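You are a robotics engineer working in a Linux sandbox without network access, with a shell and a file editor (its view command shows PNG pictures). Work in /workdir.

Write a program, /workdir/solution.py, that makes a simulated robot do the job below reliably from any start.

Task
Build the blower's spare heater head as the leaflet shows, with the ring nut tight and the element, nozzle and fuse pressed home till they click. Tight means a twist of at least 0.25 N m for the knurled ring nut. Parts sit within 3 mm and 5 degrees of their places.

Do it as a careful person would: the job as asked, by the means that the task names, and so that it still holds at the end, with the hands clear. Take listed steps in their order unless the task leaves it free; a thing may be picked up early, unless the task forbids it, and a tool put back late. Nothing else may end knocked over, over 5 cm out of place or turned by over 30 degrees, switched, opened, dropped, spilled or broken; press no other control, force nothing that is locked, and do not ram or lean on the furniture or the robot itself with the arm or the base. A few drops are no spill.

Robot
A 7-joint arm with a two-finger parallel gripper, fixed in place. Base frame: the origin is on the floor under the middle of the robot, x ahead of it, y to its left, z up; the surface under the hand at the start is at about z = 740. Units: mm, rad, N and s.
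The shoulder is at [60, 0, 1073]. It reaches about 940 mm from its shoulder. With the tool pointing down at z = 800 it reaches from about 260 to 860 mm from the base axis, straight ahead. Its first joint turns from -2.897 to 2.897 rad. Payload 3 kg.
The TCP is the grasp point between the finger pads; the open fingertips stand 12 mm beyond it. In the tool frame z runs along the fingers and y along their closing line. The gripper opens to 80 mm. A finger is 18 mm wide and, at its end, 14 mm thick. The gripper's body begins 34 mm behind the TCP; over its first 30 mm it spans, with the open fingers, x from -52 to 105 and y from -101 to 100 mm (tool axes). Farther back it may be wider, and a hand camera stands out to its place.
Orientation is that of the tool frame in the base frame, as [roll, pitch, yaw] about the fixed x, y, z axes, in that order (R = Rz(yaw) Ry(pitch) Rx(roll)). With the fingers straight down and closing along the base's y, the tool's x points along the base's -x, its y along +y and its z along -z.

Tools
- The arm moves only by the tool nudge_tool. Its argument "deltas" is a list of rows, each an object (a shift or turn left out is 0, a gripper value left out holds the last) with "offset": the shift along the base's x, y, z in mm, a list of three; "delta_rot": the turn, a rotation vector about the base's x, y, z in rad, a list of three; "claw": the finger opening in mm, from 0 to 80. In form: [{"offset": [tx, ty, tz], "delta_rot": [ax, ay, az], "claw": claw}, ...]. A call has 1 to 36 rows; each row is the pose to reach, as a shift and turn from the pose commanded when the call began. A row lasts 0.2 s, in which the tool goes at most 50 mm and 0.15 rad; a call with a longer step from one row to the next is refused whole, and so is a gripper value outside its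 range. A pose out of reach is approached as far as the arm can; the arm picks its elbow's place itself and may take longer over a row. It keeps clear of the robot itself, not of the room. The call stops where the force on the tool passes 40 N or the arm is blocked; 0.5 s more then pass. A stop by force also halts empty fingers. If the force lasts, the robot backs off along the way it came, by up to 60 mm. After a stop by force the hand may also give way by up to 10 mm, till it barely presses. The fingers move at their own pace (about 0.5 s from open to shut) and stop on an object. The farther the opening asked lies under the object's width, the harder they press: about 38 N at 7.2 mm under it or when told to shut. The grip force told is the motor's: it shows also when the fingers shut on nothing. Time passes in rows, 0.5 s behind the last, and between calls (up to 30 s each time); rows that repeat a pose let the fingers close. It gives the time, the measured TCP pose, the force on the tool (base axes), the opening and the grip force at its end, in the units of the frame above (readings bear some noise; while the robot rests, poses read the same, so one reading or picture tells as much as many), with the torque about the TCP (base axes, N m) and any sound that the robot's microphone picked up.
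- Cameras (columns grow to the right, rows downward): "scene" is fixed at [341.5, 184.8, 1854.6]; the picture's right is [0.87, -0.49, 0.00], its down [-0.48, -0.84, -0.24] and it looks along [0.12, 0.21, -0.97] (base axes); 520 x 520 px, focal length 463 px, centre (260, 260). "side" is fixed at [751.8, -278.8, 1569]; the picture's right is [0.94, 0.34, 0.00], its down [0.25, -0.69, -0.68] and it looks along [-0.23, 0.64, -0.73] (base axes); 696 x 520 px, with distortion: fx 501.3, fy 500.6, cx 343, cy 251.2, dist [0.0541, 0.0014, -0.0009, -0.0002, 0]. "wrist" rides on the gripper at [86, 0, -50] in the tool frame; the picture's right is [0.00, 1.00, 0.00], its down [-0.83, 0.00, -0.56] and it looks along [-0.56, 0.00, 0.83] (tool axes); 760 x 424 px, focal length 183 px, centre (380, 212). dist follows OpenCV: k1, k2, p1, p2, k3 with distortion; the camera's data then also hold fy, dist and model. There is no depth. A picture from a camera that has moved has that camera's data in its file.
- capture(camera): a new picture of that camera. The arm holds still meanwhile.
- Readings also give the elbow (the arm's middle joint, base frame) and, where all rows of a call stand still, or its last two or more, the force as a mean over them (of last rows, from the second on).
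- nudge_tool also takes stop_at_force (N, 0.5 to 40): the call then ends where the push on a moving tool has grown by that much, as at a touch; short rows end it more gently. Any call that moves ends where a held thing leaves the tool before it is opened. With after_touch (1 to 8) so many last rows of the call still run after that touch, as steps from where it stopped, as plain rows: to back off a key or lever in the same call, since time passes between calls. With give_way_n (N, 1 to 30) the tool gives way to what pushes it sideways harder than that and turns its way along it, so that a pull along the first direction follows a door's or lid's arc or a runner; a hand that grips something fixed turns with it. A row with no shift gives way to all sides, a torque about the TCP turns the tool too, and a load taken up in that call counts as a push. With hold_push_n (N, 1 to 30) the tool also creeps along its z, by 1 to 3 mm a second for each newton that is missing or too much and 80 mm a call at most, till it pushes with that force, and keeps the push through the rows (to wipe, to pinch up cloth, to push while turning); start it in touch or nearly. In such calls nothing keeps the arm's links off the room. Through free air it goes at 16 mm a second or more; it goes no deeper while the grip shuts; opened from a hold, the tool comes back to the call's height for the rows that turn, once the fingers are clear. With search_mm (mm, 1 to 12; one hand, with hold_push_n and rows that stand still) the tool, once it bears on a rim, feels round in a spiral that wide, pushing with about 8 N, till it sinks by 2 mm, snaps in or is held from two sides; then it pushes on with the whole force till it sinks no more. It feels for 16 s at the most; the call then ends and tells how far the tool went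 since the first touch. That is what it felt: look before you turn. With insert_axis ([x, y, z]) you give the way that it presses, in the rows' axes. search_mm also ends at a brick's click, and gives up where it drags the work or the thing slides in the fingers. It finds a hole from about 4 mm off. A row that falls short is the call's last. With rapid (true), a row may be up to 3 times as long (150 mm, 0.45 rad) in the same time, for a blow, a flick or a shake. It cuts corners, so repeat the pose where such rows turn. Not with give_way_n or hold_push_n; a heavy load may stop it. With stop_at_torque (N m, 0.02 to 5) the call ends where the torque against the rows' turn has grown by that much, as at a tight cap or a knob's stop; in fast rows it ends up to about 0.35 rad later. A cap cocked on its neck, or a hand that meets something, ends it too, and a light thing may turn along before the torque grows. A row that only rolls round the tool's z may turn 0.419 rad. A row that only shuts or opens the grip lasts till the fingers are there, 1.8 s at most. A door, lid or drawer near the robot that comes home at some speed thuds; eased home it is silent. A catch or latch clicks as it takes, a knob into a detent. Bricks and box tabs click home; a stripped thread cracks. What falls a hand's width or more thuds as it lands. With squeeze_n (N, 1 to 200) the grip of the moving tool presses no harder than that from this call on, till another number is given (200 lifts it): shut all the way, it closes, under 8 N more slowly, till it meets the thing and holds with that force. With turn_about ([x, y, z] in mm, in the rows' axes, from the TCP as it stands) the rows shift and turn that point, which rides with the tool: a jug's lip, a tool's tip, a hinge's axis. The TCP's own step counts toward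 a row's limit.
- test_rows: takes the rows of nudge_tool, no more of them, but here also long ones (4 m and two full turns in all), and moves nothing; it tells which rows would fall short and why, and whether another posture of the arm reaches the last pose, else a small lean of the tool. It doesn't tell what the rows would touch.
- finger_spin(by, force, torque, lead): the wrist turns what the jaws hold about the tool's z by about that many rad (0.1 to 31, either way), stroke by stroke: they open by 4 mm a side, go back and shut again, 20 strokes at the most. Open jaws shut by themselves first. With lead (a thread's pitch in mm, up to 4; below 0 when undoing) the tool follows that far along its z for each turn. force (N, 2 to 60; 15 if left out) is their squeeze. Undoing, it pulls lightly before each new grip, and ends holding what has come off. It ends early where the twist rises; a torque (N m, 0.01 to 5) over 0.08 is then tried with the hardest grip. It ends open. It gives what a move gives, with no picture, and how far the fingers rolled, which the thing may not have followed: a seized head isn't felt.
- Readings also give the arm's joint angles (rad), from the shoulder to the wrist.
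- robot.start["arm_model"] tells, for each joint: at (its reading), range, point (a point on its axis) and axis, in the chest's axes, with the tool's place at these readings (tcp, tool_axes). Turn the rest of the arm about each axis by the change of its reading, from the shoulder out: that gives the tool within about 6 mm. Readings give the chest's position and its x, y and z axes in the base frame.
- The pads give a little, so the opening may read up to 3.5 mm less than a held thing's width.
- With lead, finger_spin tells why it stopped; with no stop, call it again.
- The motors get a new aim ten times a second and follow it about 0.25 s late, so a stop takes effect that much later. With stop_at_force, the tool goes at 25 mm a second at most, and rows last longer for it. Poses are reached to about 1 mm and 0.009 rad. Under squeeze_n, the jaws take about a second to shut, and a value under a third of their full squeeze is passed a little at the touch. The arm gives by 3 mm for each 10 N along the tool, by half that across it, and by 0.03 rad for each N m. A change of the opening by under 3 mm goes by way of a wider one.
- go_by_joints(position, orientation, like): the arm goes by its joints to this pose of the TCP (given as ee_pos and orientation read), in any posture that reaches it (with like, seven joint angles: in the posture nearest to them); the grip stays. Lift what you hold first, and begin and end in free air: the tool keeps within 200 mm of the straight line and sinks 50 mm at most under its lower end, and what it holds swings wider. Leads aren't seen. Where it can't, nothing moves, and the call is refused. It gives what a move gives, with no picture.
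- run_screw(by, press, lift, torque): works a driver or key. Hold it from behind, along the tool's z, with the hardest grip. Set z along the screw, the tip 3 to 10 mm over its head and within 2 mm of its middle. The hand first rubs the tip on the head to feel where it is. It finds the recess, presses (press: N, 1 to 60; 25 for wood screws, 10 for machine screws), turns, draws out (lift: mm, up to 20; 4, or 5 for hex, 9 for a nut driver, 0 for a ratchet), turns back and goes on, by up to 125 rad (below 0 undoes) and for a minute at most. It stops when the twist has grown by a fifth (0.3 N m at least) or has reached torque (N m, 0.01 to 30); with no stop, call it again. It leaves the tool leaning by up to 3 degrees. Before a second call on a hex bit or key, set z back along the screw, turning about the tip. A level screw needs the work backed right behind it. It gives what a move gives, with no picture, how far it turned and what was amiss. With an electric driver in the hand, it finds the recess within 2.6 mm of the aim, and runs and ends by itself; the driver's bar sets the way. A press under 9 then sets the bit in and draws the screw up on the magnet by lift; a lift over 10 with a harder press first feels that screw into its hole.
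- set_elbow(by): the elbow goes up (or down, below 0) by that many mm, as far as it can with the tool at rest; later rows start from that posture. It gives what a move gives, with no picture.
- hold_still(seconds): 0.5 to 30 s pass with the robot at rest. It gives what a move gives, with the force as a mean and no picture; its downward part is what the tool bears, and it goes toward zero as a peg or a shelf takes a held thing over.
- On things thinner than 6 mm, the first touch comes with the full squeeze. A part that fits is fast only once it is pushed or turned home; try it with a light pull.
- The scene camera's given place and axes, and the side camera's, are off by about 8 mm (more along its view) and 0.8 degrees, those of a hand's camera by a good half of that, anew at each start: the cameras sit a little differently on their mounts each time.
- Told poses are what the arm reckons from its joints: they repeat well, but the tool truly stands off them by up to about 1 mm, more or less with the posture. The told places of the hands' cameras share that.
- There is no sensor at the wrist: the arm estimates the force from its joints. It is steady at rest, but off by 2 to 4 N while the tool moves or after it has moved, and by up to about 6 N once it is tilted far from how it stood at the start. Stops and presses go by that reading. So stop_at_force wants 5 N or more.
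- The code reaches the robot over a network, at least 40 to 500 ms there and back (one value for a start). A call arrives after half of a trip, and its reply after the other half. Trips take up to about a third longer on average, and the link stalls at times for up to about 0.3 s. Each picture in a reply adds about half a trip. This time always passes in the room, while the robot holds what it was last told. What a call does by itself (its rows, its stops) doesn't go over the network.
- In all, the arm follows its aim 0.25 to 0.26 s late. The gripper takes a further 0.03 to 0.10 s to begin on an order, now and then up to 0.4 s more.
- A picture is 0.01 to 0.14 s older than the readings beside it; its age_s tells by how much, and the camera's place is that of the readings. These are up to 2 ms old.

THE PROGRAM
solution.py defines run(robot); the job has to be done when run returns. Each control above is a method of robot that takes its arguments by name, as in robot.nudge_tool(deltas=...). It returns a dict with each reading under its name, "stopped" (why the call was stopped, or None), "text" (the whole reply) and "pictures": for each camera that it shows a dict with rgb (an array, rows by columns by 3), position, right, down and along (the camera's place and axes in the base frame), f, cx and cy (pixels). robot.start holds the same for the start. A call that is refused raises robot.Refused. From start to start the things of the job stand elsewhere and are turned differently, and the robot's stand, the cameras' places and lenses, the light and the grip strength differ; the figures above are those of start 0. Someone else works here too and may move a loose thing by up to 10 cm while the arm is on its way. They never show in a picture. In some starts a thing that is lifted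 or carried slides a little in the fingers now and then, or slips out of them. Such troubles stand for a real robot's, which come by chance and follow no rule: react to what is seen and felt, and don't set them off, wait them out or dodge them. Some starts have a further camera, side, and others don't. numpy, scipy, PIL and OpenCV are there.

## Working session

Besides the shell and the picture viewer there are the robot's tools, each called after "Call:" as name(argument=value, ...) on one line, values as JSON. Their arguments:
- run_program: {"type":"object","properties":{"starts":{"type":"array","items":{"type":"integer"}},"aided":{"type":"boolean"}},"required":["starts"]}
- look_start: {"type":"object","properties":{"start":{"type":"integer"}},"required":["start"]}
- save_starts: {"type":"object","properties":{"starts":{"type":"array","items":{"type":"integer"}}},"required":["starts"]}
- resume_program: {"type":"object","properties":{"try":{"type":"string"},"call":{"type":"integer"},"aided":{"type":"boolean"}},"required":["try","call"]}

Start 0 reads:
clock: 0.0
ee_pos: [401.4, 86.0, 1065.7]
orientation: [-3.141, 0.0, 3.141]
wrist_force: [0.0, 0.0, 0.0]
ft_torque: [0.0, 0.0, 0.0]
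width: 80.1
gripper_force: 0.0
joint angles: [0.246, -0.613, 0.0, 2.669, 0.0, 1.084, 0.246]
elbow: [-51.0, -28.0, 1379.1]
chest position: [0.2, 0.2, 1072.9]
chest axes: [[1.0, 0.0, 0.0], [0.0, 1.0, 0.0], [0.0, 0.0, 1.0]]
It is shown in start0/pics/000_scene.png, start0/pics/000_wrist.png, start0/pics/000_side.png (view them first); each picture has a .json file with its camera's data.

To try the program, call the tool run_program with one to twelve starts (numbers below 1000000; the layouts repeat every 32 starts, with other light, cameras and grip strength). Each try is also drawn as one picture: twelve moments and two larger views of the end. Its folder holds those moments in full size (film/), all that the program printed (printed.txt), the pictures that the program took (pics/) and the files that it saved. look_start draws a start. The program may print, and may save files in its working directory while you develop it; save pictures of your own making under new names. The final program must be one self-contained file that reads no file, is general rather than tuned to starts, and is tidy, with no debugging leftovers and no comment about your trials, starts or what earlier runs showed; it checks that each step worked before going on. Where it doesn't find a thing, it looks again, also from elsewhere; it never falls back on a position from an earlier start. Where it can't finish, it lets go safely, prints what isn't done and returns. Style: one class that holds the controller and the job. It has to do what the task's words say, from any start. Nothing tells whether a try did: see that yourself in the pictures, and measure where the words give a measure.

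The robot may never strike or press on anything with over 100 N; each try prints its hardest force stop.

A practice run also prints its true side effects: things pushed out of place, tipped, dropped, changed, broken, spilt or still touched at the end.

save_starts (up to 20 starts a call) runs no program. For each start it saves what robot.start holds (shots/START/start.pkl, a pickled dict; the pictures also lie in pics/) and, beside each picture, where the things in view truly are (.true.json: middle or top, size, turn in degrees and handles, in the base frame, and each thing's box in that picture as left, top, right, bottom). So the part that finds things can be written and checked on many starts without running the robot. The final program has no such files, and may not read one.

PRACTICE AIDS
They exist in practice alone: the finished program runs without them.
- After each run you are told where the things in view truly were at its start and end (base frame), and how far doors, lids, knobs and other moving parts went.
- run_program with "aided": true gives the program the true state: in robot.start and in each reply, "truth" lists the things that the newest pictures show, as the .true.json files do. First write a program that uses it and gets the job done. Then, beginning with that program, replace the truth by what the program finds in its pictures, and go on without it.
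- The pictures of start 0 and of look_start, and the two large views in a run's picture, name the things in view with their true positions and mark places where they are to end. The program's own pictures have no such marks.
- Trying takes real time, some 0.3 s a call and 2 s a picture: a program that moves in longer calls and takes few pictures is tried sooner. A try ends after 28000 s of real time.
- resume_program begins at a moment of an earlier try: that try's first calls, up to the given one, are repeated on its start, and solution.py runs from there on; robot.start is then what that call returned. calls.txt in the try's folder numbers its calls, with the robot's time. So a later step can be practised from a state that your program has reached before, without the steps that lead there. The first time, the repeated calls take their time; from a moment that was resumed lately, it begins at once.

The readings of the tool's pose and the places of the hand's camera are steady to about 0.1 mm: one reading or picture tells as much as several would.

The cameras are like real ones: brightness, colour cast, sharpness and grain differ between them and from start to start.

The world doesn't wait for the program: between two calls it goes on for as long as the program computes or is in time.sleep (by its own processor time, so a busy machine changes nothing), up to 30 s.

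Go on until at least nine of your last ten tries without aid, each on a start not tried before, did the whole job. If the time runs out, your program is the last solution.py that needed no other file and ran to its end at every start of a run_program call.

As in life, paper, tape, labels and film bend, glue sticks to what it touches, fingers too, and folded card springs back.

```bash
cd /workdir; ls -laR . | head -50; for f in start0/pics/*.json; do echo $f; cat $f; echo; done; nproc; python3 -c "import cv2, numpy, scipy; print(cv2.__version__, numpy.__version__, scipy.__version__)"
```

```text
.:
total 16
drwxr-xr-x  4 agent agent 4096 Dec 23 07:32 .
drwxr-xr-x 22 root  root  4096 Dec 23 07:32 ..
drwxr-xr-x  2 agent agent 4096 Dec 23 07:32 pics
drwxr-xr-x  3 agent agent 4096 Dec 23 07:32 start0

./pics:
total 8
drwxr-xr-x 2 agent agent 4096 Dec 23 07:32 .
drwxr-xr-x 4 agent agent 4096 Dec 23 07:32 ..

./start0:
total 12
drwxr-xr-x 3 agent agent 4096 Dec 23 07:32 .
drwxr-xr-x 4 agent agent 4096 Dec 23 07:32 ..
drwxr-xr-x 2 agent agent 4096 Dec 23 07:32 pics

./start0/pics:
total 1252
drwxr-xr-x 2 agent agent   4096 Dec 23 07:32 .
drwxr-xr-x 3 agent agent   4096 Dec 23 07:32 ..
-rw-r--r-- 1 agent agent    194 Jan  1  1970 000_scene.json
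-rw-r--r-- 1 agent agent 314936 Jan  1  1970 000_scene.png
-rw-r--r-- 1 agent agent    275 Jan  1  1970 000_side.json
-rw-r--r-- 1 agent agent 442884 Jan  1  1970 000_side.png
-rw-r--r-- 1 agent agent    193 Jan  1  1970 000_wrist.json
-rw-r--r-- 1 agent agent 496210 Jan  1  1970 000_wrist.png
start0/pics/000_scene.json
{"position": [341.5, 184.8, 1854.6], "right": [0.87, -0.4931, 0.0], "down": [-0.4787, -0.8446, -0.2397], "along": [0.1182, 0.2085, -0.9708], "f": 462.6, "cx": 260.0, "cy": 260.0, "age_s": 0.024}
start0/pics/000_side.json
{"position": [751.8, -278.8, 1569.0], "right": [0.9394, 0.3429, 0.0], "down": [0.2515, -0.6888, -0.6799], "along": [-0.2332, 0.6387, -0.7333], "f": 501.3, "cx": 343.0, "cy": 251.2, "fy": 500.6, "dist": [0.0541, 0.0014, -0.0009, -0.0002, 0], "model": "radial", "age_s": 0.037}
start0/pics/000_wrist.json
{"position": [315.7, 86.6, 1116.7], "right": [-0.0014, 1.0, -0.0006], "down": [0.8265, 0.0016, 0.5629], "along": [0.5629, 0.0002, -0.8265], "f": 183.3, "cx": 380.0, "cy": 212.0, "age_s": 0.021}
2
4.12.0 2.3.5 1.16.1
```

View /workdir/start0/pics/000_scene.png

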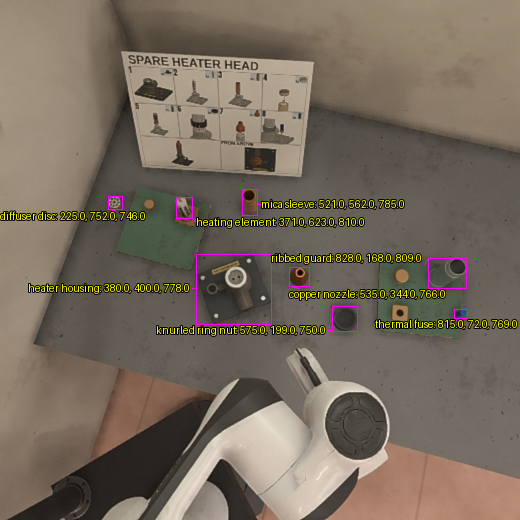

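View /workdir/start0/pics/000_wrist.png

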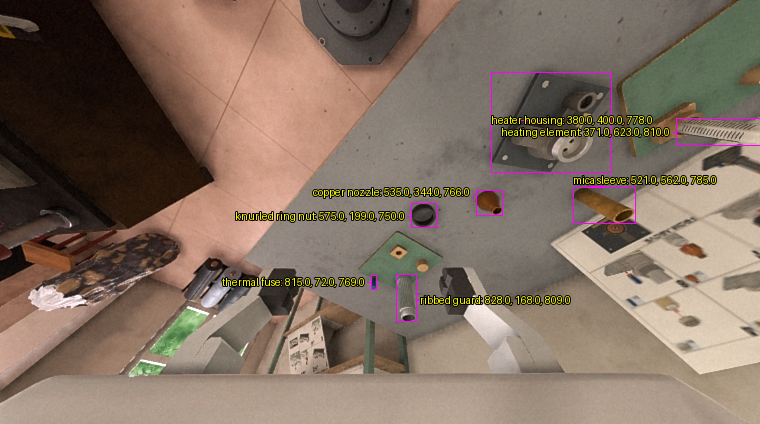

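View /workdir/start0/pics/000_side.png

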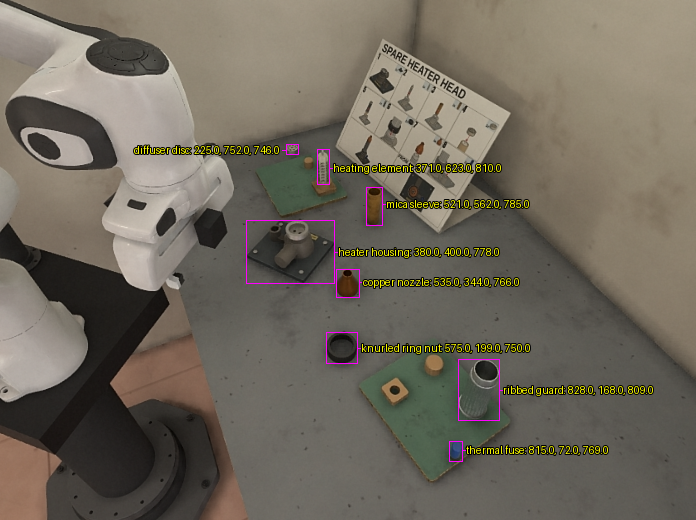

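Call:
save_starts(starts=[0,1,2,3,4,5,6,7,8,9,10,11,12,13,14,15])

```text
shots/0: start.pkl, pics/000_scene.true.json, pics/000_wrist.true.json, pics/000_side.true.json
shots/1: start.pkl, pics/000_scene.true.json, pics/000_wrist.true.json, pics/000_side.true.json
shots/2: start.pkl, pics/000_scene.true.json, pics/000_wrist.true.json, pics/000_side.true.json
shots/3: start.pkl, pics/000_scene.true.json, pics/000_wrist.true.json, pics/000_side.true.json
shots/4: start.pkl, pics/000_scene.true.json, pics/000_wrist.true.json, pics/000_side.true.json
shots/5: start.pkl, pics/000_scene.true.json, pics/000_wrist.true.json, pics/000_side.true.json
shots/6: start.pkl, pics/000_scene.true.json, pics/000_wrist.true.json, pics/000_side.true.json
shots/7: start.pkl, pics/000_scene.true.json, pics/000_wrist.true.json, pics/000_side.true.json
shots/8: start.pkl, pics/000_scene.true.json, pics/000_wrist.true.json, pics/000_side.true.json
shots/9: start.pkl, pics/000_scene.true.json, pics/000_wrist.true.json, pics/000_side.true.json
shots/10: start.pkl, pics/000_scene.true.json, pics/000_wrist.true.json, pics/000_side.true.json
shots/11: start.pkl, pics/000_scene.true.json, pics/000_wrist.true.json, pics/000_side.true.json
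shots/12: start.pkl, pics/000_scene.true.json, pics/000_wrist.true.json, pics/000_side.true.json
shots/13: start.pkl, pics/000_scene.true.json, pics/000_wrist.true.json, pics/000_side.true.json
shots/14: start.pkl, pics/000_scene.true.json, pics/000_wrist.true.json, pics/000_side.true.json
shots/15: start.pkl, pics/000_scene.true.json, pics/000_wrist.true.json, pics/000_side.true.json
```

```bash
cd /workdir; ls -R shots | head -40; cat shots/0/pics/*scene.true.json; python3 -c "
import pickle
s=pickle.load(open('shots/0/start.pkl','rb'))
for k,v in s.items():
    if k!='pictures': print(k,v)
for k,v in s['pictures'].items():
    print(k,{a:(b if a!='rgb' else b.shape) for a,b in v.items()})
"
```

```text
shots:
0
1
10
11
12
13
14
15
2
3
4
5
6
7
8
9

shots/0:
pics
start.pkl

shots/0/pics:
000_scene.json
000_scene.png
000_scene.true.json
000_side.json
000_side.png
000_side.true.json
000_wrist.json
000_wrist.png
000_wrist.true.json

shots/1:
pics
start.pkl

shots/1/pics:
000_scene.json
000_scene.png
{"time_s": 0.0, "things": [{"name": "heater housing", "centre": [380.0, 400.0, 778.0], "size": [150.0, 130.0, 76.0], "yaw": 171.0, "tilt": 0, "foot_top_z": [740.0, 816.0], "box": [196, 254, 271, 324]}, {"name": "mica sleeve", "centre": [521.0, 562.0, 785.0], "size": [33.0, 33.0, 91.0], "yaw": -46.0, "tilt": 0, "foot_top_z": [740.0, 831.0], "box": [242, 189, 257, 215]}, {"name": "diffuser disc", "centre": [225.0, 752.0, 746.0], "size": [32.0, 32.0, 12.0], "yaw": 144.0, "tilt": 0, "foot_top_z": [740.0, 752.0], "box": [108, 196, 122, 209]}, {"name": "ribbed guard", "centre": [828.0, 168.0, 809.0], "size": [49.0, 49.0, 121.0], "yaw": 18.0, "tilt": 0, "foot_top_z": [749.0, 870.0], "box": [428, 258, 466, 288]}, {"name": "heating element", "centre": [371.0, 623.0, 810.0], "size": [26.0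, 26.0, 118.0], "yaw": -45.0, "tilt": 0, "foot_top_z": [751.0, 869.0], "box": [176, 197, 192, 218]}, {"name": "knurled ring nut", "centre": [575.0, 199.0, 750.0], "size": [58.0, 58.0, 21.0], "yaw": -120.0, "tilt": 0, "foot_top_z": [740.0, 761.0], "box": [332, 306, 357, 331]}, {"name": "copper nozzle", "centre": [535.0, 344.0, 766.0], "size": [47.0, 47.0, 52.0], "yaw": -54.0, "tilt": 0, "foot_top_z": [740.0, 792.0], "box": [289, 267, 309, 286]}, {"name": "thermal fuse", "centre": [815.0, 72.0, 769.0], "size": [16.0, 16.0, 40.0], "yaw": -15.0, "tilt": 0, "foot_top_z": [749.0, 789.0], "box": [454, 309, 467, 318]}]}stopped None
text clock: 0.0
ee_pos: [401.4, 86.0, 1065.7]
orientation: [-3.141, 0.0, 3.141]
wrist_force: [0.0, 0.0, 0.0]
ft_torque: [0.0, 0.0, 0.0]
width: 80.1
gripper_force: 0.0
joint angles: [0.246, -0.613, 0.0, 2.669, 0.0, 1.084, 0.246]
elbow: [-51.0, -28.0, 1379.1]
chest position: [0.2, 0.2, 1072.9]
chest axes: [[1.0, 0.0, 0.0], [0.0, 1.0, 0.0], [0.0, 0.0, 1.0]]
clock 0.0
ee_pos [401.4, 86.0, 1065.7]
orientation [-3.141, 0.0, 3.141]
wrist_force [0.0, 0.0, 0.0]
ft_torque [0.0, 0.0, 0.0]
width 80.1
gripper_force 0.0
joint angles [0.246, -0.613, 0.0, 2.669, 0.0, 1.084, 0.246]
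elbow [-51.0, -28.0, 1379.1]
chest position [0.2, 0.2, 1072.9]
chest axes [[1.0, 0.0, 0.0], [0.0, 1.0, 0.0], [0.0, 0.0, 1.0]]
arm_model {'at': [0.24627, -0.61174, 0.0007, 2.66861, 0.00017, 1.08472, 0.24644], 'range': [[-2.86234, 2.86234], [-1.72788, 1.72788], [-2.86234, 2.86234], [0.10472, 3.03687], [-2.86234, 2.86234], [-0.57596, 3.12414], [-3.64774, 2.07694]], 'point': [[60.0, 0.0, 0.0], [60.0, 0.0, 0.0], [-116.0, -44.2, 258.7], [-50.5, -27.7, 306.1], [316.1, 64.6, 199.7], [316.1, 64.6, 199.7], [401.5, 86.1, 92.7]], 'axis': [[0.0, 0.0, 1.0], [-0.2438, 0.9698, 0.0], [-0.557, -0.14, 0.8186], [-0.2443, 0.9697, -0.0004], [0.8575, 0.2159, -0.4671], [-0.2442, 0.9697, -0.0002], [0.0002, -0.0001, -1.0]], 'slides': [False, False, False, False, False, False, False], 'tcp': [401.5, 86.1, -7.3], 'tool_axes': [[-1.0, -0.0003, -0.0002], [-0.0003, 1.0, -0.0001], [0.0002, -0.0001, -1.0]]}
scene {'position': array([ 341.5,  184.8, 1854.6]), 'right': array([ 0.87  , -0.4931,  0.    ]), 'down': array([-0.4787, -0.8446, -0.2397]), 'along': array([ 0.1182,  0.2085, -0.9708]), 'f': 462.6, 'cx': 260.0, 'cy': 260.0, 'age_s': 0.024, 'rgb': (520, 520, 3)}
wrist {'position': array([ 315.7,   86.6, 1116.7]), 'right': array([-1.4e-03,  1.0e+00, -6.0e-04]), 'down': array([0.8265, 0.0016, 0.5629]), 'along': array([ 5.629e-01,  2.000e-04, -8.265e-01]), 'f': 183.3, 'cx': 380.0, 'cy': 212.0, 'age_s': 0.021, 'rgb': (424, 760, 3)}
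side {'position': array([ 751.8, -278.8, 1569. ]), 'right': array([0.9394, 0.3429, 0.    ]), 'down': array([ 0.2515, -0.6888, -0.6799]), 'along': array([-0.2332,  0.6387, -0.7333]), 'f': 501.3, 'cx': 343.0, 'cy': 251.2, 'fy': 500.6, 'dist': array([ 0.0541,  0.0014, -0.0009, -0.0002,  0.    ]), 'model': 'radial', 'age_s': 0.037, 'rgb': (520, 696, 3)}
```

Call:
save_starts(starts=[16,17,18,19,20,21,22,23,24,25,26,27,28,29,30,31])

```text
shots/16: start.pkl, pics/000_scene.true.json, pics/000_wrist.true.json, pics/000_side.true.json
shots/17: start.pkl, pics/000_scene.true.json, pics/000_wrist.true.json, pics/000_side.true.json
shots/18: start.pkl, pics/000_scene.true.json, pics/000_wrist.true.json, pics/000_side.true.json
shots/19: start.pkl, pics/000_scene.true.json, pics/000_wrist.true.json, pics/000_side.true.json
shots/20: start.pkl, pics/000_scene.true.json, pics/000_wrist.true.json, pics/000_side.true.json
shots/21: start.pkl, pics/000_scene.true.json, pics/000_wrist.true.json, pics/000_side.true.json
shots/22: start.pkl, pics/000_scene.true.json, pics/000_wrist.true.json, pics/000_side.true.json
shots/23: start.pkl, pics/000_scene.true.json, pics/000_wrist.true.json, pics/000_side.true.json
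shots/24: start.pkl, pics/000_scene.true.json, pics/000_wrist.true.json, pics/000_side.true.json
shots/25: start.pkl, pics/000_scene.true.json, pics/000_wrist.true.json, pics/000_side.true.json
shots/26: start.pkl, pics/000_scene.true.json, pics/000_wrist.true.json, pics/000_side.true.json
shots/27: start.pkl, pics/000_scene.true.json, pics/000_wrist.true.json, pics/000_side.true.json
shots/28: start.pkl, pics/000_scene.true.json, pics/000_wrist.true.json, pics/000_side.true.json
shots/29: start.pkl, pics/000_scene.true.json, pics/000_wrist.true.json, pics/000_side.true.json
shots/30: start.pkl, pics/000_scene.true.json, pics/000_wrist.true.json, pics/000_side.true.json
shots/31: start.pkl, pics/000_scene.true.json, pics/000_wrist.true.json, pics/000_side.true.json
```

```bash
cd /workdir; mkdir -p v; python3 -c "
import pickle, cv2, numpy as np
ims=[]
for i in range(16):
    s=pickle.load(open(f'shots/{i}/start.pkl','rb'))
    im=s['pictures']['scene']['rgb'][:,:,::-1].copy()
    print(i,im.shape,list(s['pictures']), s['ee_pos'],s['orientation'],s['pictures']['scene']['position'],s['pictures']['scene']['f'],s['pictures']['wrist']['f'],s['pictures']['wrist']['rgb'].shape, s['chest position'])
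    cv2.putText(im,str(i),(5,25),0,0.8,(0,255,255),2)
    ims.append(cv2.resize(im,(520,520)))
for k in range(2):
    g=np.vstack([np.hstack(ims[k*8+r*3:k*8+r*3+3]) for r in range(2)])
    cv2.imwrite(f'v/sc{k}.png',g)
s=pickle.load(open(f'shots/0/start.pkl','rb'))
im=s['pictures']['scene']['rgb'][:,:,::-1]
cv2.imwrite('v/leaf.png',cv2.resize(im[40:190,110:325],None,fx=6,fy=6,interpolation=cv2.INTER_CUBIC))
"
```

```text
0 (520, 520, 3) ['scene', 'wrist', 'side'] [401.4, 86.0, 1065.7] [-3.141, 0.0, 3.141] [ 341.5  184.8 1854.6] 462.6 183.3 (424, 760, 3) [0.2, 0.2, 1072.9]
1 (520, 520, 3) ['scene', 'wrist', 'side'] [415.4, 101.1, 1042.3] [3.14, 0.0, 3.14] [ 349.  -141.  1837.2] 398.3 183.3 (424, 760, 3) [-0.1, -0.1, 1073.1]
2 (520, 520, 3) ['scene', 'wrist', 'side'] [231.5, 494.7, 1006.3] [-3.141, 0.0, 3.14] [ 399.5  209.7 1832. ] 499.9 183.3 (424, 760, 3) [-0.1, -0.1, 1072.9]
3 (520, 520, 3) ['scene', 'wrist', 'side'] [394.1, 282.8, 1051.5] [-3.142, 0.0, -3.14] [ 288.6  293.1 1891.9] 439.8 183.3 (424, 760, 3) [0.1, 0.0, 1073.1]
4 (520, 520, 3) ['scene', 'wrist', 'side'] [428.5, 124.6, 1046.6] [-3.141, 0.002, -3.14] [ 302.1   77.  1872.4] 456.4 183.3 (424, 760, 3) [0.1, -0.0, 1072.9]
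5 (520, 520, 3) ['scene', 'wrist', 'side'] [379.3, 389.8, 1010.3] [3.141, 0.0, 3.142] [ 473.2  784.  1878. ] 483.9 183.3 (424, 760, 3) [-0.1, -0.1, 1073.0]
6 (520, 520, 3) ['scene', 'wrist', 'side'] [290.5, 467.8, 1002.7] [-3.14, 0.0, 3.141] [ 268.4  275.8 1832.8] 442.1 183.3 (424, 760, 3) [0.1, 0.2, 1072.8]
7 (520, 520, 3) ['scene', 'wrist', 'side'] [354.8, -206.2, 1057.5] [-3.142, 0.002, 3.14] [ 385.1  -81.6 1855.2] 395.5 183.3 (424, 760, 3) [-0.1, -0.0, 1072.9]
8 (520, 520, 3) ['scene', 'wrist', 'side'] [415.3, 298.5, 1049.9] [3.141, 0.0, -3.141] [ 289.3 -103.4 1906.4] 526.3 183.3 (424, 760, 3) [0.0, -0.0, 1072.9]
9 (520, 520, 3) ['scene', 'wrist', 'side'] [391.6, 122.2, 1035.1] [-3.142, -0.002, -3.141] [  62.4  311.8 2175.8] 665.4 183.3 (424, 760, 3) [-0.1, -0.1, 1072.8]
10 (520, 520, 3) ['scene', 'wrist', 'side'] [473.7, 105.6, 1004.2] [3.141, 0.0, 3.14] [ 301.5 -153.8 1859.2] 478.1 183.3 (424, 760, 3) [0.0, -0.0, 1073.1]
11 (520, 520, 3) ['scene', 'wrist', 'side'] [359.0, -326.0, 1085.8] [3.14, 0.0, 3.142] [ 313.6   83.3 1870.2] 440.9 183.3 (424, 760, 3) [-0.0, -0.2, 1073.2]
12 (520, 520, 3) ['scene', 'wrist', 'side'] [354.7, -173.0, 1064.4] [3.141, -0.002, -3.14] [ 302.3  210.7 1836.6] 451.8 183.3 (424, 760, 3) [0.1, 0.0, 1073.0]
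13 (520, 520, 3) ['scene', 'wrist', 'side'] [427.9, 293.9, 1001.6] [3.142, 0.002, 3.142] [ 366.3  236.2 1832.8] 419.0 183.3 (424, 760, 3) [-0.1, 0.1, 1072.9]
14 (520, 520, 3) ['scene', 'wrist', 'side'] [381.8, 382.0, 1088.7] [-3.142, 0.0, 3.141] [ 412.   -41.8 1885.4] 363.0 183.3 (424, 760, 3) [-0.3, 0.1, 1072.9]
15 (520, 520, 3) ['scene', 'wrist', 'side'] [411.5, 7.0, 1064.0] [3.141, 0.0, 3.14] [ 296.1  167.2 1830.4] 410.8 183.3 (424, 760, 3) [-0.0, -0.1, 1073.0]
```

View /workdir/v/leaf.png

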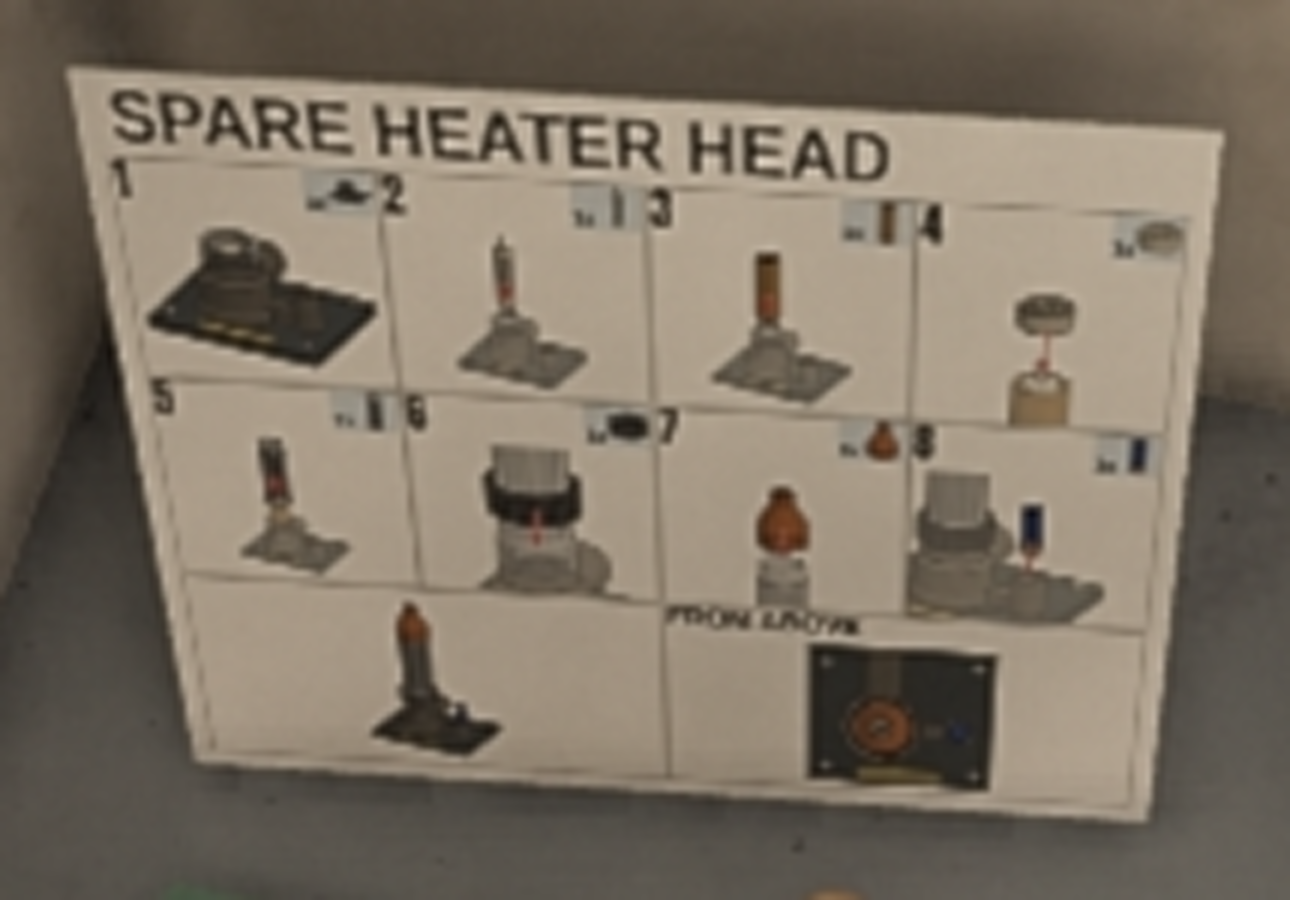

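View /workdir/v/sc0.png

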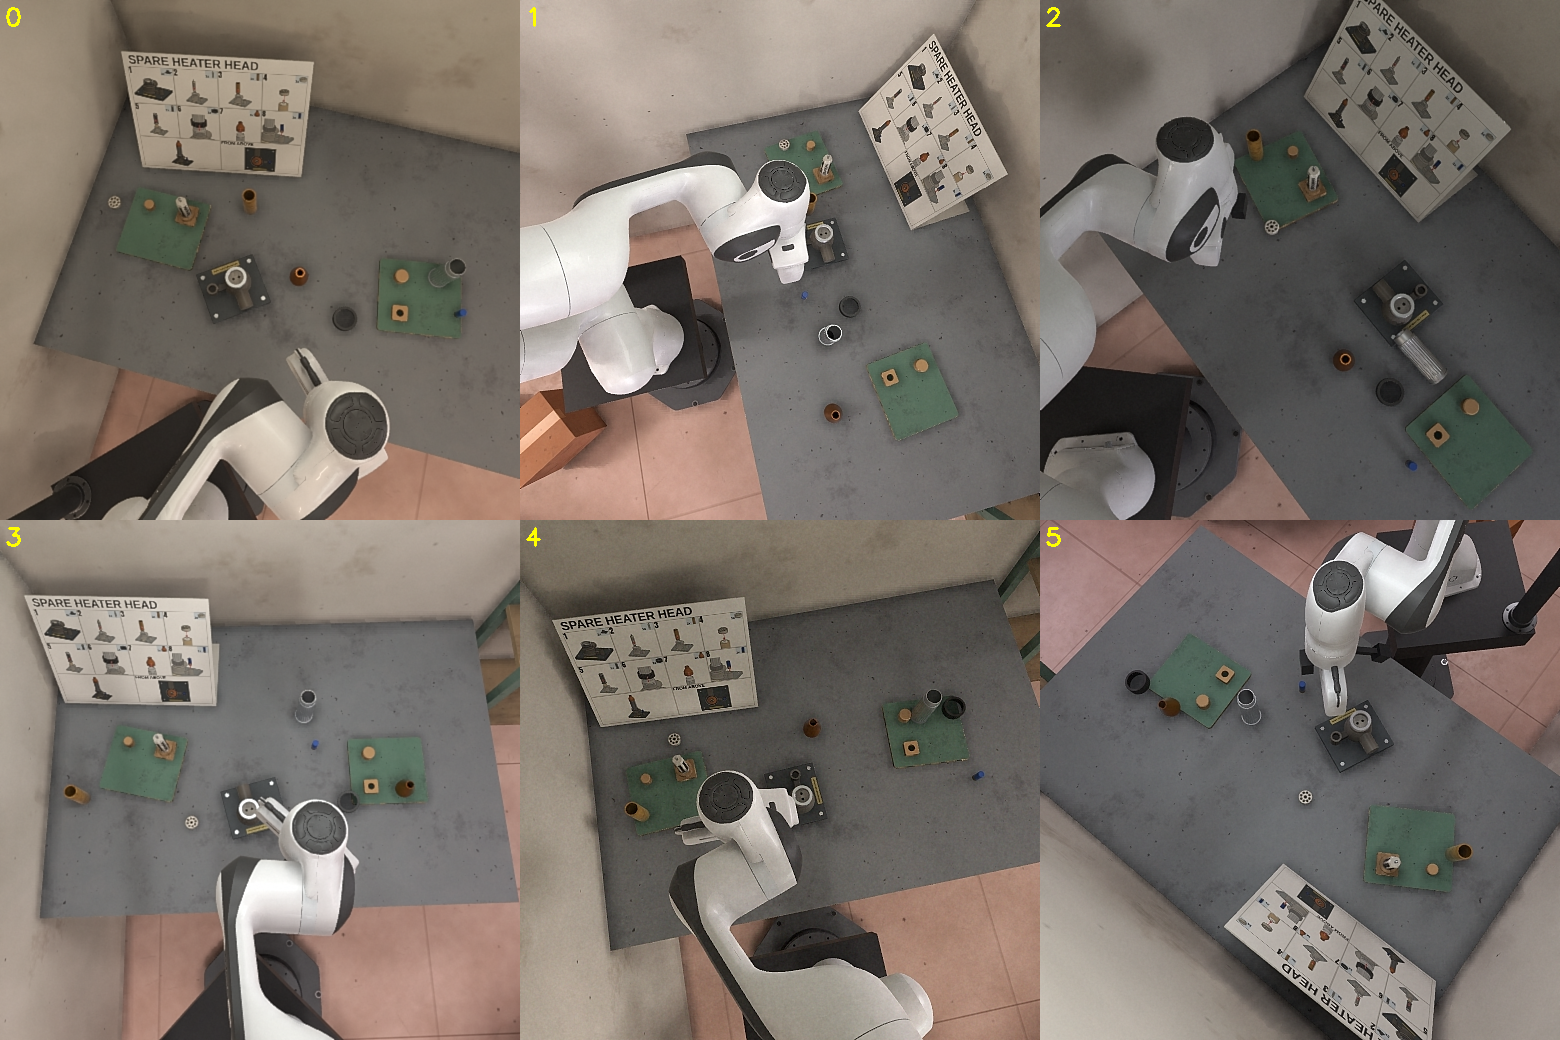

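View /workdir/v/sc1.png

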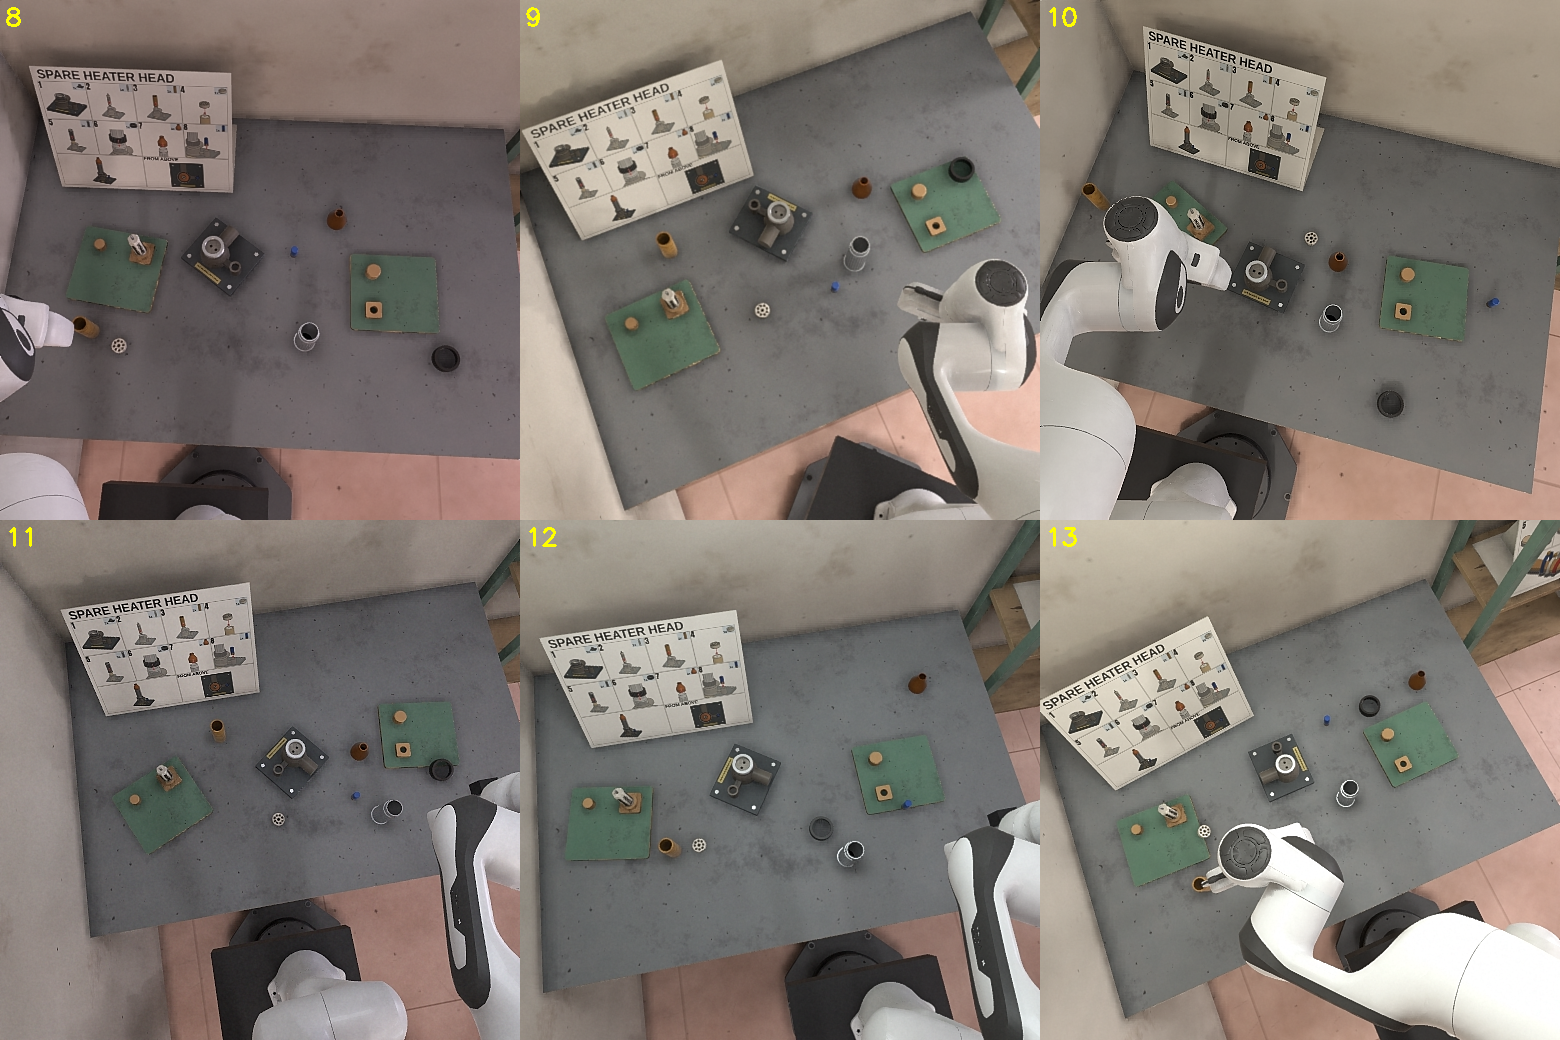

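```bash
cd /workdir; python3 -c "
import json,glob,pickle
for i in range(32):
    d={}
    for f in glob.glob(f'shots/{i}/pics/*.true.json'):
        for t in json.load(open(f))['things']: d[t['name']]=t
    print(i, len(d))
    for n in sorted(d):
        t=d[n]
        print('   %-18s'%n,t['centre'],t['size'],t['yaw'],t['tilt'],t['foot_top_z'],{k:v for k,v in t.items() if k not in ('name','centre','size','yaw','tilt','foot_top_z','box')})
" | head -150
```

```text
0 8
   copper nozzle      [535.0, 344.0, 766.0] [47.0, 47.0, 52.0] -54.0 0 [740.0, 792.0] {}
   diffuser disc      [225.0, 752.0, 746.0] [32.0, 32.0, 12.0] 144.0 0 [740.0, 752.0] {}
   heater housing     [380.0, 400.0, 778.0] [150.0, 130.0, 76.0] 171.0 0 [740.0, 816.0] {}
   heating element    [371.0, 623.0, 810.0] [26.0, 26.0, 118.0] -45.0 0 [751.0, 869.0] {}
   knurled ring nut   [575.0, 199.0, 750.0] [58.0, 58.0, 21.0] -120.0 0 [740.0, 761.0] {}
   mica sleeve        [521.0, 562.0, 785.0] [33.0, 33.0, 91.0] -46.0 0 [740.0, 831.0] {}
   ribbed guard       [828.0, 168.0, 809.0] [49.0, 49.0, 121.0] 18.0 0 [749.0, 870.0] {}
   thermal fuse       [815.0, 72.0, 769.0] [16.0, 16.0, 40.0] -15.0 0 [749.0, 789.0] {}
1 8
   copper nozzle      [469.0, -295.0, 766.0] [47.0, 47.0, 52.0] -73.0 0 [740.0, 792.0] {}
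   diffuser disc      [533.0, 483.0, 755.0] [32.0, 32.0, 12.0] 172.0 0 [749.0, 761.0] {}
   heater housing     [549.0, 154.0, 778.0] [150.0, 130.0, 76.0] -178.0 0 [740.0, 816.0] {}
   heating element    [624.0, 360.0, 810.0] [26.0, 26.0, 118.0] -82.0 0 [751.0, 869.0] {}
   knurled ring nut   [589.0, -41.0, 750.0] [58.0, 58.0, 21.0] 79.0 0 [740.0, 761.0] {}
   mica sleeve        [551.0, 264.0, 785.0] [33.0, 33.0, 91.0] -81.0 0 [740.0, 831.0] {}
   ribbed guard       [508.0, -103.0, 800.0] [49.0, 49.0, 121.0] -165.0 0 [740.0, 861.0] {}
   thermal fuse       [474.0, 18.0, 760.0] [16.0, 16.0, 40.0] -76.0 0 [740.0, 780.0] {}
2 9
   copper nozzle      [491.0, 287.0, 766.0] [47.0, 47.0, 52.0] 127.0 0 [740.0, 792.0] {}
   diffuser disc      [303.0, 566.0, 755.0] [32.0, 32.0, 12.0] -160.0 0 [749.0, 761.0] {}
   element board      [320.0, 688.0, 757.0] [200.0, 180.0, 35.0] -57.0 0 [740.0, 775.0] {}
   heater housing     [601.0, 425.0, 778.0] [150.0, 130.0, 76.0] 44.0 0 [740.0, 816.0] {}
   heating element    [385.0, 671.0, 810.0] [26.0, 26.0, 118.0] -57.0 0 [751.0, 869.0] {}
   knurled ring nut   [593.0, 233.0, 750.0] [58.0, 58.0, 21.0] -159.0 0 [740.0, 761.0] {}
   mica sleeve        [244.0, 744.0, 794.0] [33.0, 33.0, 91.0] -92.0 0 [749.0, 840.0] {}
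   ribbed guard       [648.0, 314.0, 769.0] [49.0, 49.0, 121.0] -134.0 85 [734.0, 804.0] {}
   thermal fuse       [643.0, 95.0, 760.0] [16.0, 16.0, 40.0] -113.0 0 [740.0, 780.0] {}
3 8
   copper nozzle      [732.0, 180.0, 775.0] [47.0, 47.0, 52.0] 168.0 0 [749.0, 801.0] {}
   diffuser disc      [286.0, 526.0, 746.0] [32.0, 32.0, 12.0] -123.0 0 [740.0, 752.0] {}
   heater housing     [425.0, 434.0, 778.0] [150.0, 130.0, 76.0] -31.0 0 [740.0, 816.0] {}
   heating element    [377.0, 715.0, 810.0] [26.0, 26.0, 118.0] -58.0 0 [751.0, 869.0] {}
   knurled ring nut   [605.0, 265.0, 756.0] [58.0, 58.0, 21.0] 47.0 11 [738.0, 773.0] {}
   mica sleeve        [138.0, 779.0, 785.0] [33.0, 33.0, 91.0] 60.0 0 [740.0, 831.0] {}
   ribbed guard       [709.0, 514.0, 800.0] [49.0, 49.0, 121.0] 15.0 0 [740.0, 861.0] {}
   thermal fuse       [659.0, 431.0, 760.0] [16.0, 16.0, 40.0] -60.0 0 [740.0, 780.0] {}
4 9
   copper nozzle      [698.0, -86.0, 766.0] [47.0, 47.0, 52.0] -57.0 0 [740.0, 792.0] {}
   diffuser disc      [737.0, 275.0, 746.0] [32.0, 32.0, 12.0] 29.0 0 [740.0, 752.0] {}
   element board      [599.0, 305.0, 757.0] [200.0, 180.0, 35.0] -87.0 0 [740.0, 775.0] {}
   heater housing     [527.0, -7.0, 778.0] [150.0, 130.0, 76.0] 3.0 0 [740.0, 816.0] {}
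   heating element    [647.0, 258.0, 810.0] [26.0, 26.0, 118.0] -87.0 0 [751.0, 869.0] {}
   knurled ring nut   [678.0, -464.0, 759.0] [58.0, 58.0, 21.0] 168.0 0 [749.0, 770.0] {}
   mica sleeve        [553.0, 380.0, 794.0] [33.0, 33.0, 91.0] -139.0 0 [749.0, 840.0] {}
   ribbed guard       [679.0, -373.0, 809.0] [49.0, 49.0, 121.0] -150.0 0 [749.0, 870.0] {}
   thermal fuse       [486.0, -473.0, 760.0] [16.0, 16.0, 40.0] -128.0 0 [740.0, 780.0] {}
5 9
   copper nozzle      [750.0, 315.0, 772.0] [47.0, 47.0, 52.0] 160.0 17 [738.0, 805.0] {}
   diffuser disc      [443.0, 574.0, 746.0] [32.0, 32.0, 12.0] -73.0 0 [740.0, 752.0] {}
   guard board        [672.0, 244.0, 755.0] [200.0, 180.0, 31.0] -41.0 0 [740.0, 771.0] {}
   heater housing     [307.0, 437.0, 778.0] [150.0, 130.0, 76.0] 21.0 0 [740.0, 816.0] {}
   heating element    [276.0, 752.0, 810.0] [26.0, 26.0, 118.0] -13.0 0 [751.0, 869.0] {}
   knurled ring nut   [824.0, 236.0, 755.0] [58.0, 58.0, 21.0] 33.0 10 [738.0, 772.0] {}
   mica sleeve        [124.0, 747.0, 794.0] [33.0, 33.0, 91.0] 20.0 0 [749.0, 840.0] {}
   ribbed guard       [551.0, 353.0, 800.0] [49.0, 49.0, 121.0] 30.0 0 [740.0, 861.0] {}
   thermal fuse       [418.0, 300.0, 760.0] [16.0, 16.0, 40.0] 147.0 0 [740.0, 780.0] {}
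6 9
   copper nozzle      [803.0, -195.0, 766.0] [47.0, 47.0, 52.0] -134.0 0 [740.0, 792.0] {}
   diffuser disc      [528.0, 278.0, 746.0] [32.0, 32.0, 12.0] -109.0 0 [740.0, 752.0] {}
   element board      [638.0, 507.0, 757.0] [200.0, 180.0, 35.0] -99.0 0 [740.0, 775.0] {}
   heater housing     [604.0, 127.0, 778.0] [150.0, 130.0, 76.0] -154.0 0 [740.0, 816.0] {}
   heating element    [675.0, 451.0, 810.0] [26.0, 26.0, 118.0] -99.0 0 [751.0, 869.0] {}
   knurled ring nut   [605.0, -183.0, 759.0] [58.0, 58.0, 21.0] -111.0 0 [749.0, 770.0] {}
   mica sleeve        [569.0, 361.0, 785.0] [33.0, 33.0, 91.0] 40.0 0 [740.0, 831.0] {}
   ribbed guard       [791.0, 61.0, 800.0] [49.0, 49.0, 121.0] -137.0 0 [740.0, 861.0] {}
   thermal fuse       [684.0, 11.0, 760.0] [16.0, 16.0, 40.0] -106.0 0 [740.0, 780.0] {}
7 8
   copper nozzle      [581.0, -600.0, 775.0] [47.0, 47.0, 52.0] 146.0 0 [749.0, 801.0] {}
   diffuser disc      [565.0, 252.0, 755.0] [32.0, 32.0, 12.0] -16.0 0 [749.0, 761.0] {}
   heater housing     [639.0, -158.0, 778.0] [150.0, 130.0, 76.0] -6.0 0 [740.0, 816.0] {}
   heating element    [676.0, 205.0, 810.0] [26.0, 26.0, 118.0] -61.0 0 [751.0, 869.0] {}
   knurled ring nut   [484.0, -357.0, 750.0] [58.0, 58.0, 21.0] -113.0 0 [740.0, 761.0] {}
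   mica sleeve        [456.0, 208.0, 757.0] [33.0, 33.0, 91.0] 117.0 90 [740.0, 773.0] {}
   ribbed guard       [687.0, -454.0, 809.0] [49.0, 49.0, 121.0] 140.0 0 [749.0, 870.0] {}
   thermal fuse       [764.0, -202.0, 760.0] [16.0, 16.0, 40.0] -168.0 0 [740.0, 780.0] {}
8 9
   copper nozzle      [772.0, -270.0, 766.0] [47.0, 47.0, 52.0] -80.0 0 [740.0, 792.0] {}
   diffuser disc      [448.0, 216.0, 746.0] [32.0, 32.0, 12.0] -123.0 0 [740.0, 752.0] {}
   element board      [628.0, 242.0, 757.0] [200.0, 180.0, 35.0] -98.0 0 [740.0, 775.0] {}
   heater housing     [668.0, -2.0, 778.0] [150.0, 130.0, 76.0] -126.0 0 [740.0, 816.0] {}
   heating element    [665.0, 186.0, 810.0] [26.0, 26.0, 118.0] -98.0 0 [751.0, 869.0] {}
   knurled ring nut   [451.0, -512.0, 750.0] [58.0, 58.0, 21.0] 72.0 0 [740.0, 761.0] {}
   mica sleeve        [479.0, 282.0, 785.0] [33.0, 33.0, 91.0] -99.0 0 [740.0, 831.0] {}
   ribbed guard       [479.0, -199.0, 800.0] [49.0, 49.0, 121.0] 18.0 0 [740.0, 861.0] {}
   thermal fuse       [682.0, -169.0, 760.0] [16.0, 16.0, 40.0] 24.0 0 [740.0, 780.0] {}
9 8
   copper nozzle      [702.0, 365.0, 766.0] [47.0, 47.0, 52.0] 175.0 0 [740.0, 792.0] {}
   diffuser disc      [346.0, 465.0, 746.0] [32.0, 32.0, 12.0] -43.0 0 [740.0, 752.0] {}
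   heater housing     [542.0, 527.0, 778.0] [150.0, 130.0, 76.0] 85.0 0 [740.0, 816.0] {}
   heating element    [282.0, 647.0, 810.0] [26.0, 26.0, 118.0] -42.0 0 [751.0, 869.0] {}
   knurled ring nut   [830.0, 167.0, 759.0] [58.0, 58.0, 21.0] 112.0 0 [749.0, 770.0] {}
   mica sleeve        [392.0, 713.0, 785.0] [33.0, 33.0, 91.0] 146.0 0 [740.0, 831.0] {}
   ribbed guard       [531.0, 319.0, 800.0] [49.0, 49.0, 121.0] 127.0 0 [740.0, 861.0] {}
   thermal fuse       [453.0, 337.0, 760.0] [16.0, 16.0, 40.0] -117.0 0 [740.0, 780.0] {}
10 9
   copper nozzle      [648.0, -178.0, 766.0] [47.0, 47.0, 52.0] 24.0 0 [740.0, 792.0] {}
   diffuser disc      [691.0, -100.0, 746.0] [32.0, 32.0, 12.0] -127.0 0 [740.0, 752.0] {}
   element board      [629.0, 236.0, 757.0] [200.0, 180.0, 35.0] -117.0 0 [740.0, 775.0] {}
   heater housing     [568.0, -18.0, 778.0] [150.0, 130.0, 76.0] -99.0 0 [740.0, 816.0] {}
   heating element    [646.0, 171.0, 810.0] [26.0, 26.0, 118.0] -117.0 0 [751.0, 869.0] {}
   knurled ring nut   [354.0, -367.0, 750.0] [58.0, 58.0, 21.0] 174.0 0 [740.0, 761.0] {}
   mica sleeve        [648.0, 431.0, 785.0] [33.0, 33.0, 91.0] -140.0 0 [740.0, 831.0] {}
   ribbed guard       [500.0, -192.0, 800.0] [49.0, 49.0, 121.0] -78.0 0 [740.0, 861.0] {}
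   thermal fuse       [639.0, -554.0, 760.0] [16.0, 16.0, 40.0] 177.0 0 [740.0, 780.0] {}
11 9
   copper nozzle      [595.0, -249.0, 766.0] [47.0, 47.0, 52.0] 106.0 0 [740.0, 792.0] {}
   diffuser disc      [454.0, -4.0, 746.0] [32.0, 32.0, 12.0] 16.0 0 [740.0, 752.0] {}
   guard board        [616.0, -416.0, 755.0] [200.0, 180.0, 31.0] -97.0 0 [740.0, 771.0] {}
   heater housing     [597.0, -67.0, 778.0] [150.0, 130.0, 76.0] 128.0 0 [740.0, 816.0] {}
   heating element    [605.0, 257.0, 810.0] [26.0, 26.0, 118.0] -65.0 0 [751.0, 869.0] {}
   knurled ring nut   [508.0, -447.0, 757.0] [58.0, 58.0, 21.0] -31.0 13 [738.0, 776.0] {}
   mica sleeve        [700.0, 111.0, 785.0] [33.0, 33.0, 91.0] 6.0 0 [740.0, 831.0] {}
   ribbed guard       [421.0, -267.0, 800.0] [49.0, 49.0, 121.0] 6.0 0 [740.0, 861.0] {}
   thermal fuse       [478.0, -209.0, 760.0] [16.0, 16.0, 40.0] 174.0 0 [740.0, 780.0] {}
12 9
   copper nozzle      [831.0, -269.0, 766.0] [47.0, 47.0, 52.0] 113.0 0 [740.0, 792.0] {}
   diffuser disc      [509.0, 365.0, 746.0] [32.0, 32.0, 12.0] 134.0 0 [740.0, 752.0] {}
   guard board        [598.0, -152.0, 755.0] [200.0, 180.0, 31.0] -90.0 0 [740.0, 771.0] {}
   heater housing     [653.0, 228.0, 778.0] [150.0, 130.0, 76.0] 146.0 0 [740.0, 816.0] {}
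   heating element    [640.0, 515.0, 810.0] [26.0, 26.0, 118.0] -99.0 0 [751.0, 869.0] {}
   knurled ring nut   [495.0, 68.0, 750.0] [58.0, 58.0, 21.0] 110.0 0 [740.0, 761.0] {}
   mica sleeve        [507.0, 426.0, 785.0] [33.0, 33.0, 91.0] 97.0 0 [740.0, 831.0] {}
   ribbed guard       [418.0, 20.0, 800.0] [49.0, 49.0, 121.0] -88.0 0 [740.0, 861.0] {}
   thermal fuse       [511.0, -145.0, 769.0] [16.0, 16.0, 40.0] 52.0 0 [749.0, 789.0] {}
13 9
   copper nozzle      [748.0, -270.0, 766.0] [47.0, 47.0, 52.0] 14.0 0 [740.0, 792.0] {}
   diffuser disc      [586.0, 426.0, 752.0] [32.0, 32.0, 12.0] 7.0 29 [738.0, 767.0] {}
   element board      [611.0, 531.0, 757.0] [200.0, 180.0, 35.0] -91.0 0 [740.0, 775.0] {}
   heater housing     [668.0, 178.0, 778.0] [150.0, 130.0, 76.0] 1.0 0 [740.0, 816.0] {}
   heating element    [654.0, 480.0, 810.0] [26.0, 26.0, 118.0] -91.0 0 [751.0, 869.0] {}
   knurled ring nut   [733.0, -114.0, 750.0] [58.0, 58.0, 21.0] 85.0 0 [740.0, 761.0] {}
   mica sleeve        [460.0, 463.0, 785.0] [33.0, 33.0, 91.0] -105.0 0 [740.0, 831.0] {}
   ribbed guard       [525.0, 53.0, 800.0] [49.0, 49.0, 121.0] 173.0 0 [740.0, 861.0] {}
   thermal fuse       [737.0, 14.0, 760.0] [16.0, 16.0, 40.0] 34.0 0 [740.0, 780.0] {}
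14 9
   copper nozzle      [722.0, -458.0, 766.0] [47.0, 47.0, 52.0] 36.0 0 [740.0, 792.0] {}
   diffuser disc      [694.0, 222.0, 746.0] [32.0, 32.0, 12.0] -22.0 0 [740.0, 752.0] {}
   element board      [622.0, 421.0, 757.0] [200.0, 180.0, 35.0] -97.0 0 [740.0, 775.0] {}
   heater housing     [465.0, 84.0, 778.0] [150.0, 130.0, 76.0] 40.0 0 [740.0, 816.0] {}
   heating element    [661.0, 366.0, 810.0] [26.0, 26.0, 118.0] -97.0 0 [751.0, 869.0] {}
   knurled ring nut   [568.0, -387.0, 759.0] [58.0, 58.0, 21.0] -68.0 0 [749.0, 770.0] {}
   mica sleeve        [676.0, 35.0, 785.0] [33.0, 33.0, 91.0] -148.0 0 [740.0, 831.0] {}
   ribbed guard       [418.0, -218.0, 800.0] [49.0, 49.0, 121.0] 139.0 0 [740.0, 861.0] {}
   thermal fuse       [707.0, -62.0, 760.0] [16.0, 16.0, 40.0] 103.0 0 [740.0, 780.0] {}
15 8
   copper nozzle      [588.0, -376.0, 775.0] [47.0, 47.0, 52.0] -103.0 0 [749.0, 801.0] {}
   diffuser disc      [555.0, 95.0, 746.0] [32.0, 32.0, 12.0] -131.0 0 [740.0, 752.0] {}
   heater housing     [538.0, -66.0, 778.0] [150.0, 130.0, 76.0] 104.0 0 [740.0, 816.0] {}
   heating element    [609.0, 306.0, 810.0] [26.0, 26.0, 118.0] -90.0 0 [751.0, 869.0] {}Traceback (most recent call last):
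  File "<string>", line 10, in <module>
    print('   %-18s'%n,t['centre'],t['size'],t['yaw'],t['tilt'],t['foot_top_z'],{k:v for k,v in t.items() if k not in ('name','centre','size','yaw','tilt','foot_top_z','box')})
    ~~~~~^^^^^^^^^^^^^^^^^^^^^^^^^^^^^^^^^^^^^^^^^^^^^^^^^^^^^^^^^^^^^^^^^^^^^^^^^^^^^^^^^^^^^^^^^^^^^^^^^^^^^^^^^^^^^^^^^^^^^^^^^^^^^^^^^^^^^^^^^^^^^^^^^^^^^^^^^^^^^^^^^^^^^^^
BrokenPipeError: [Errno 32] Broken pipe
```

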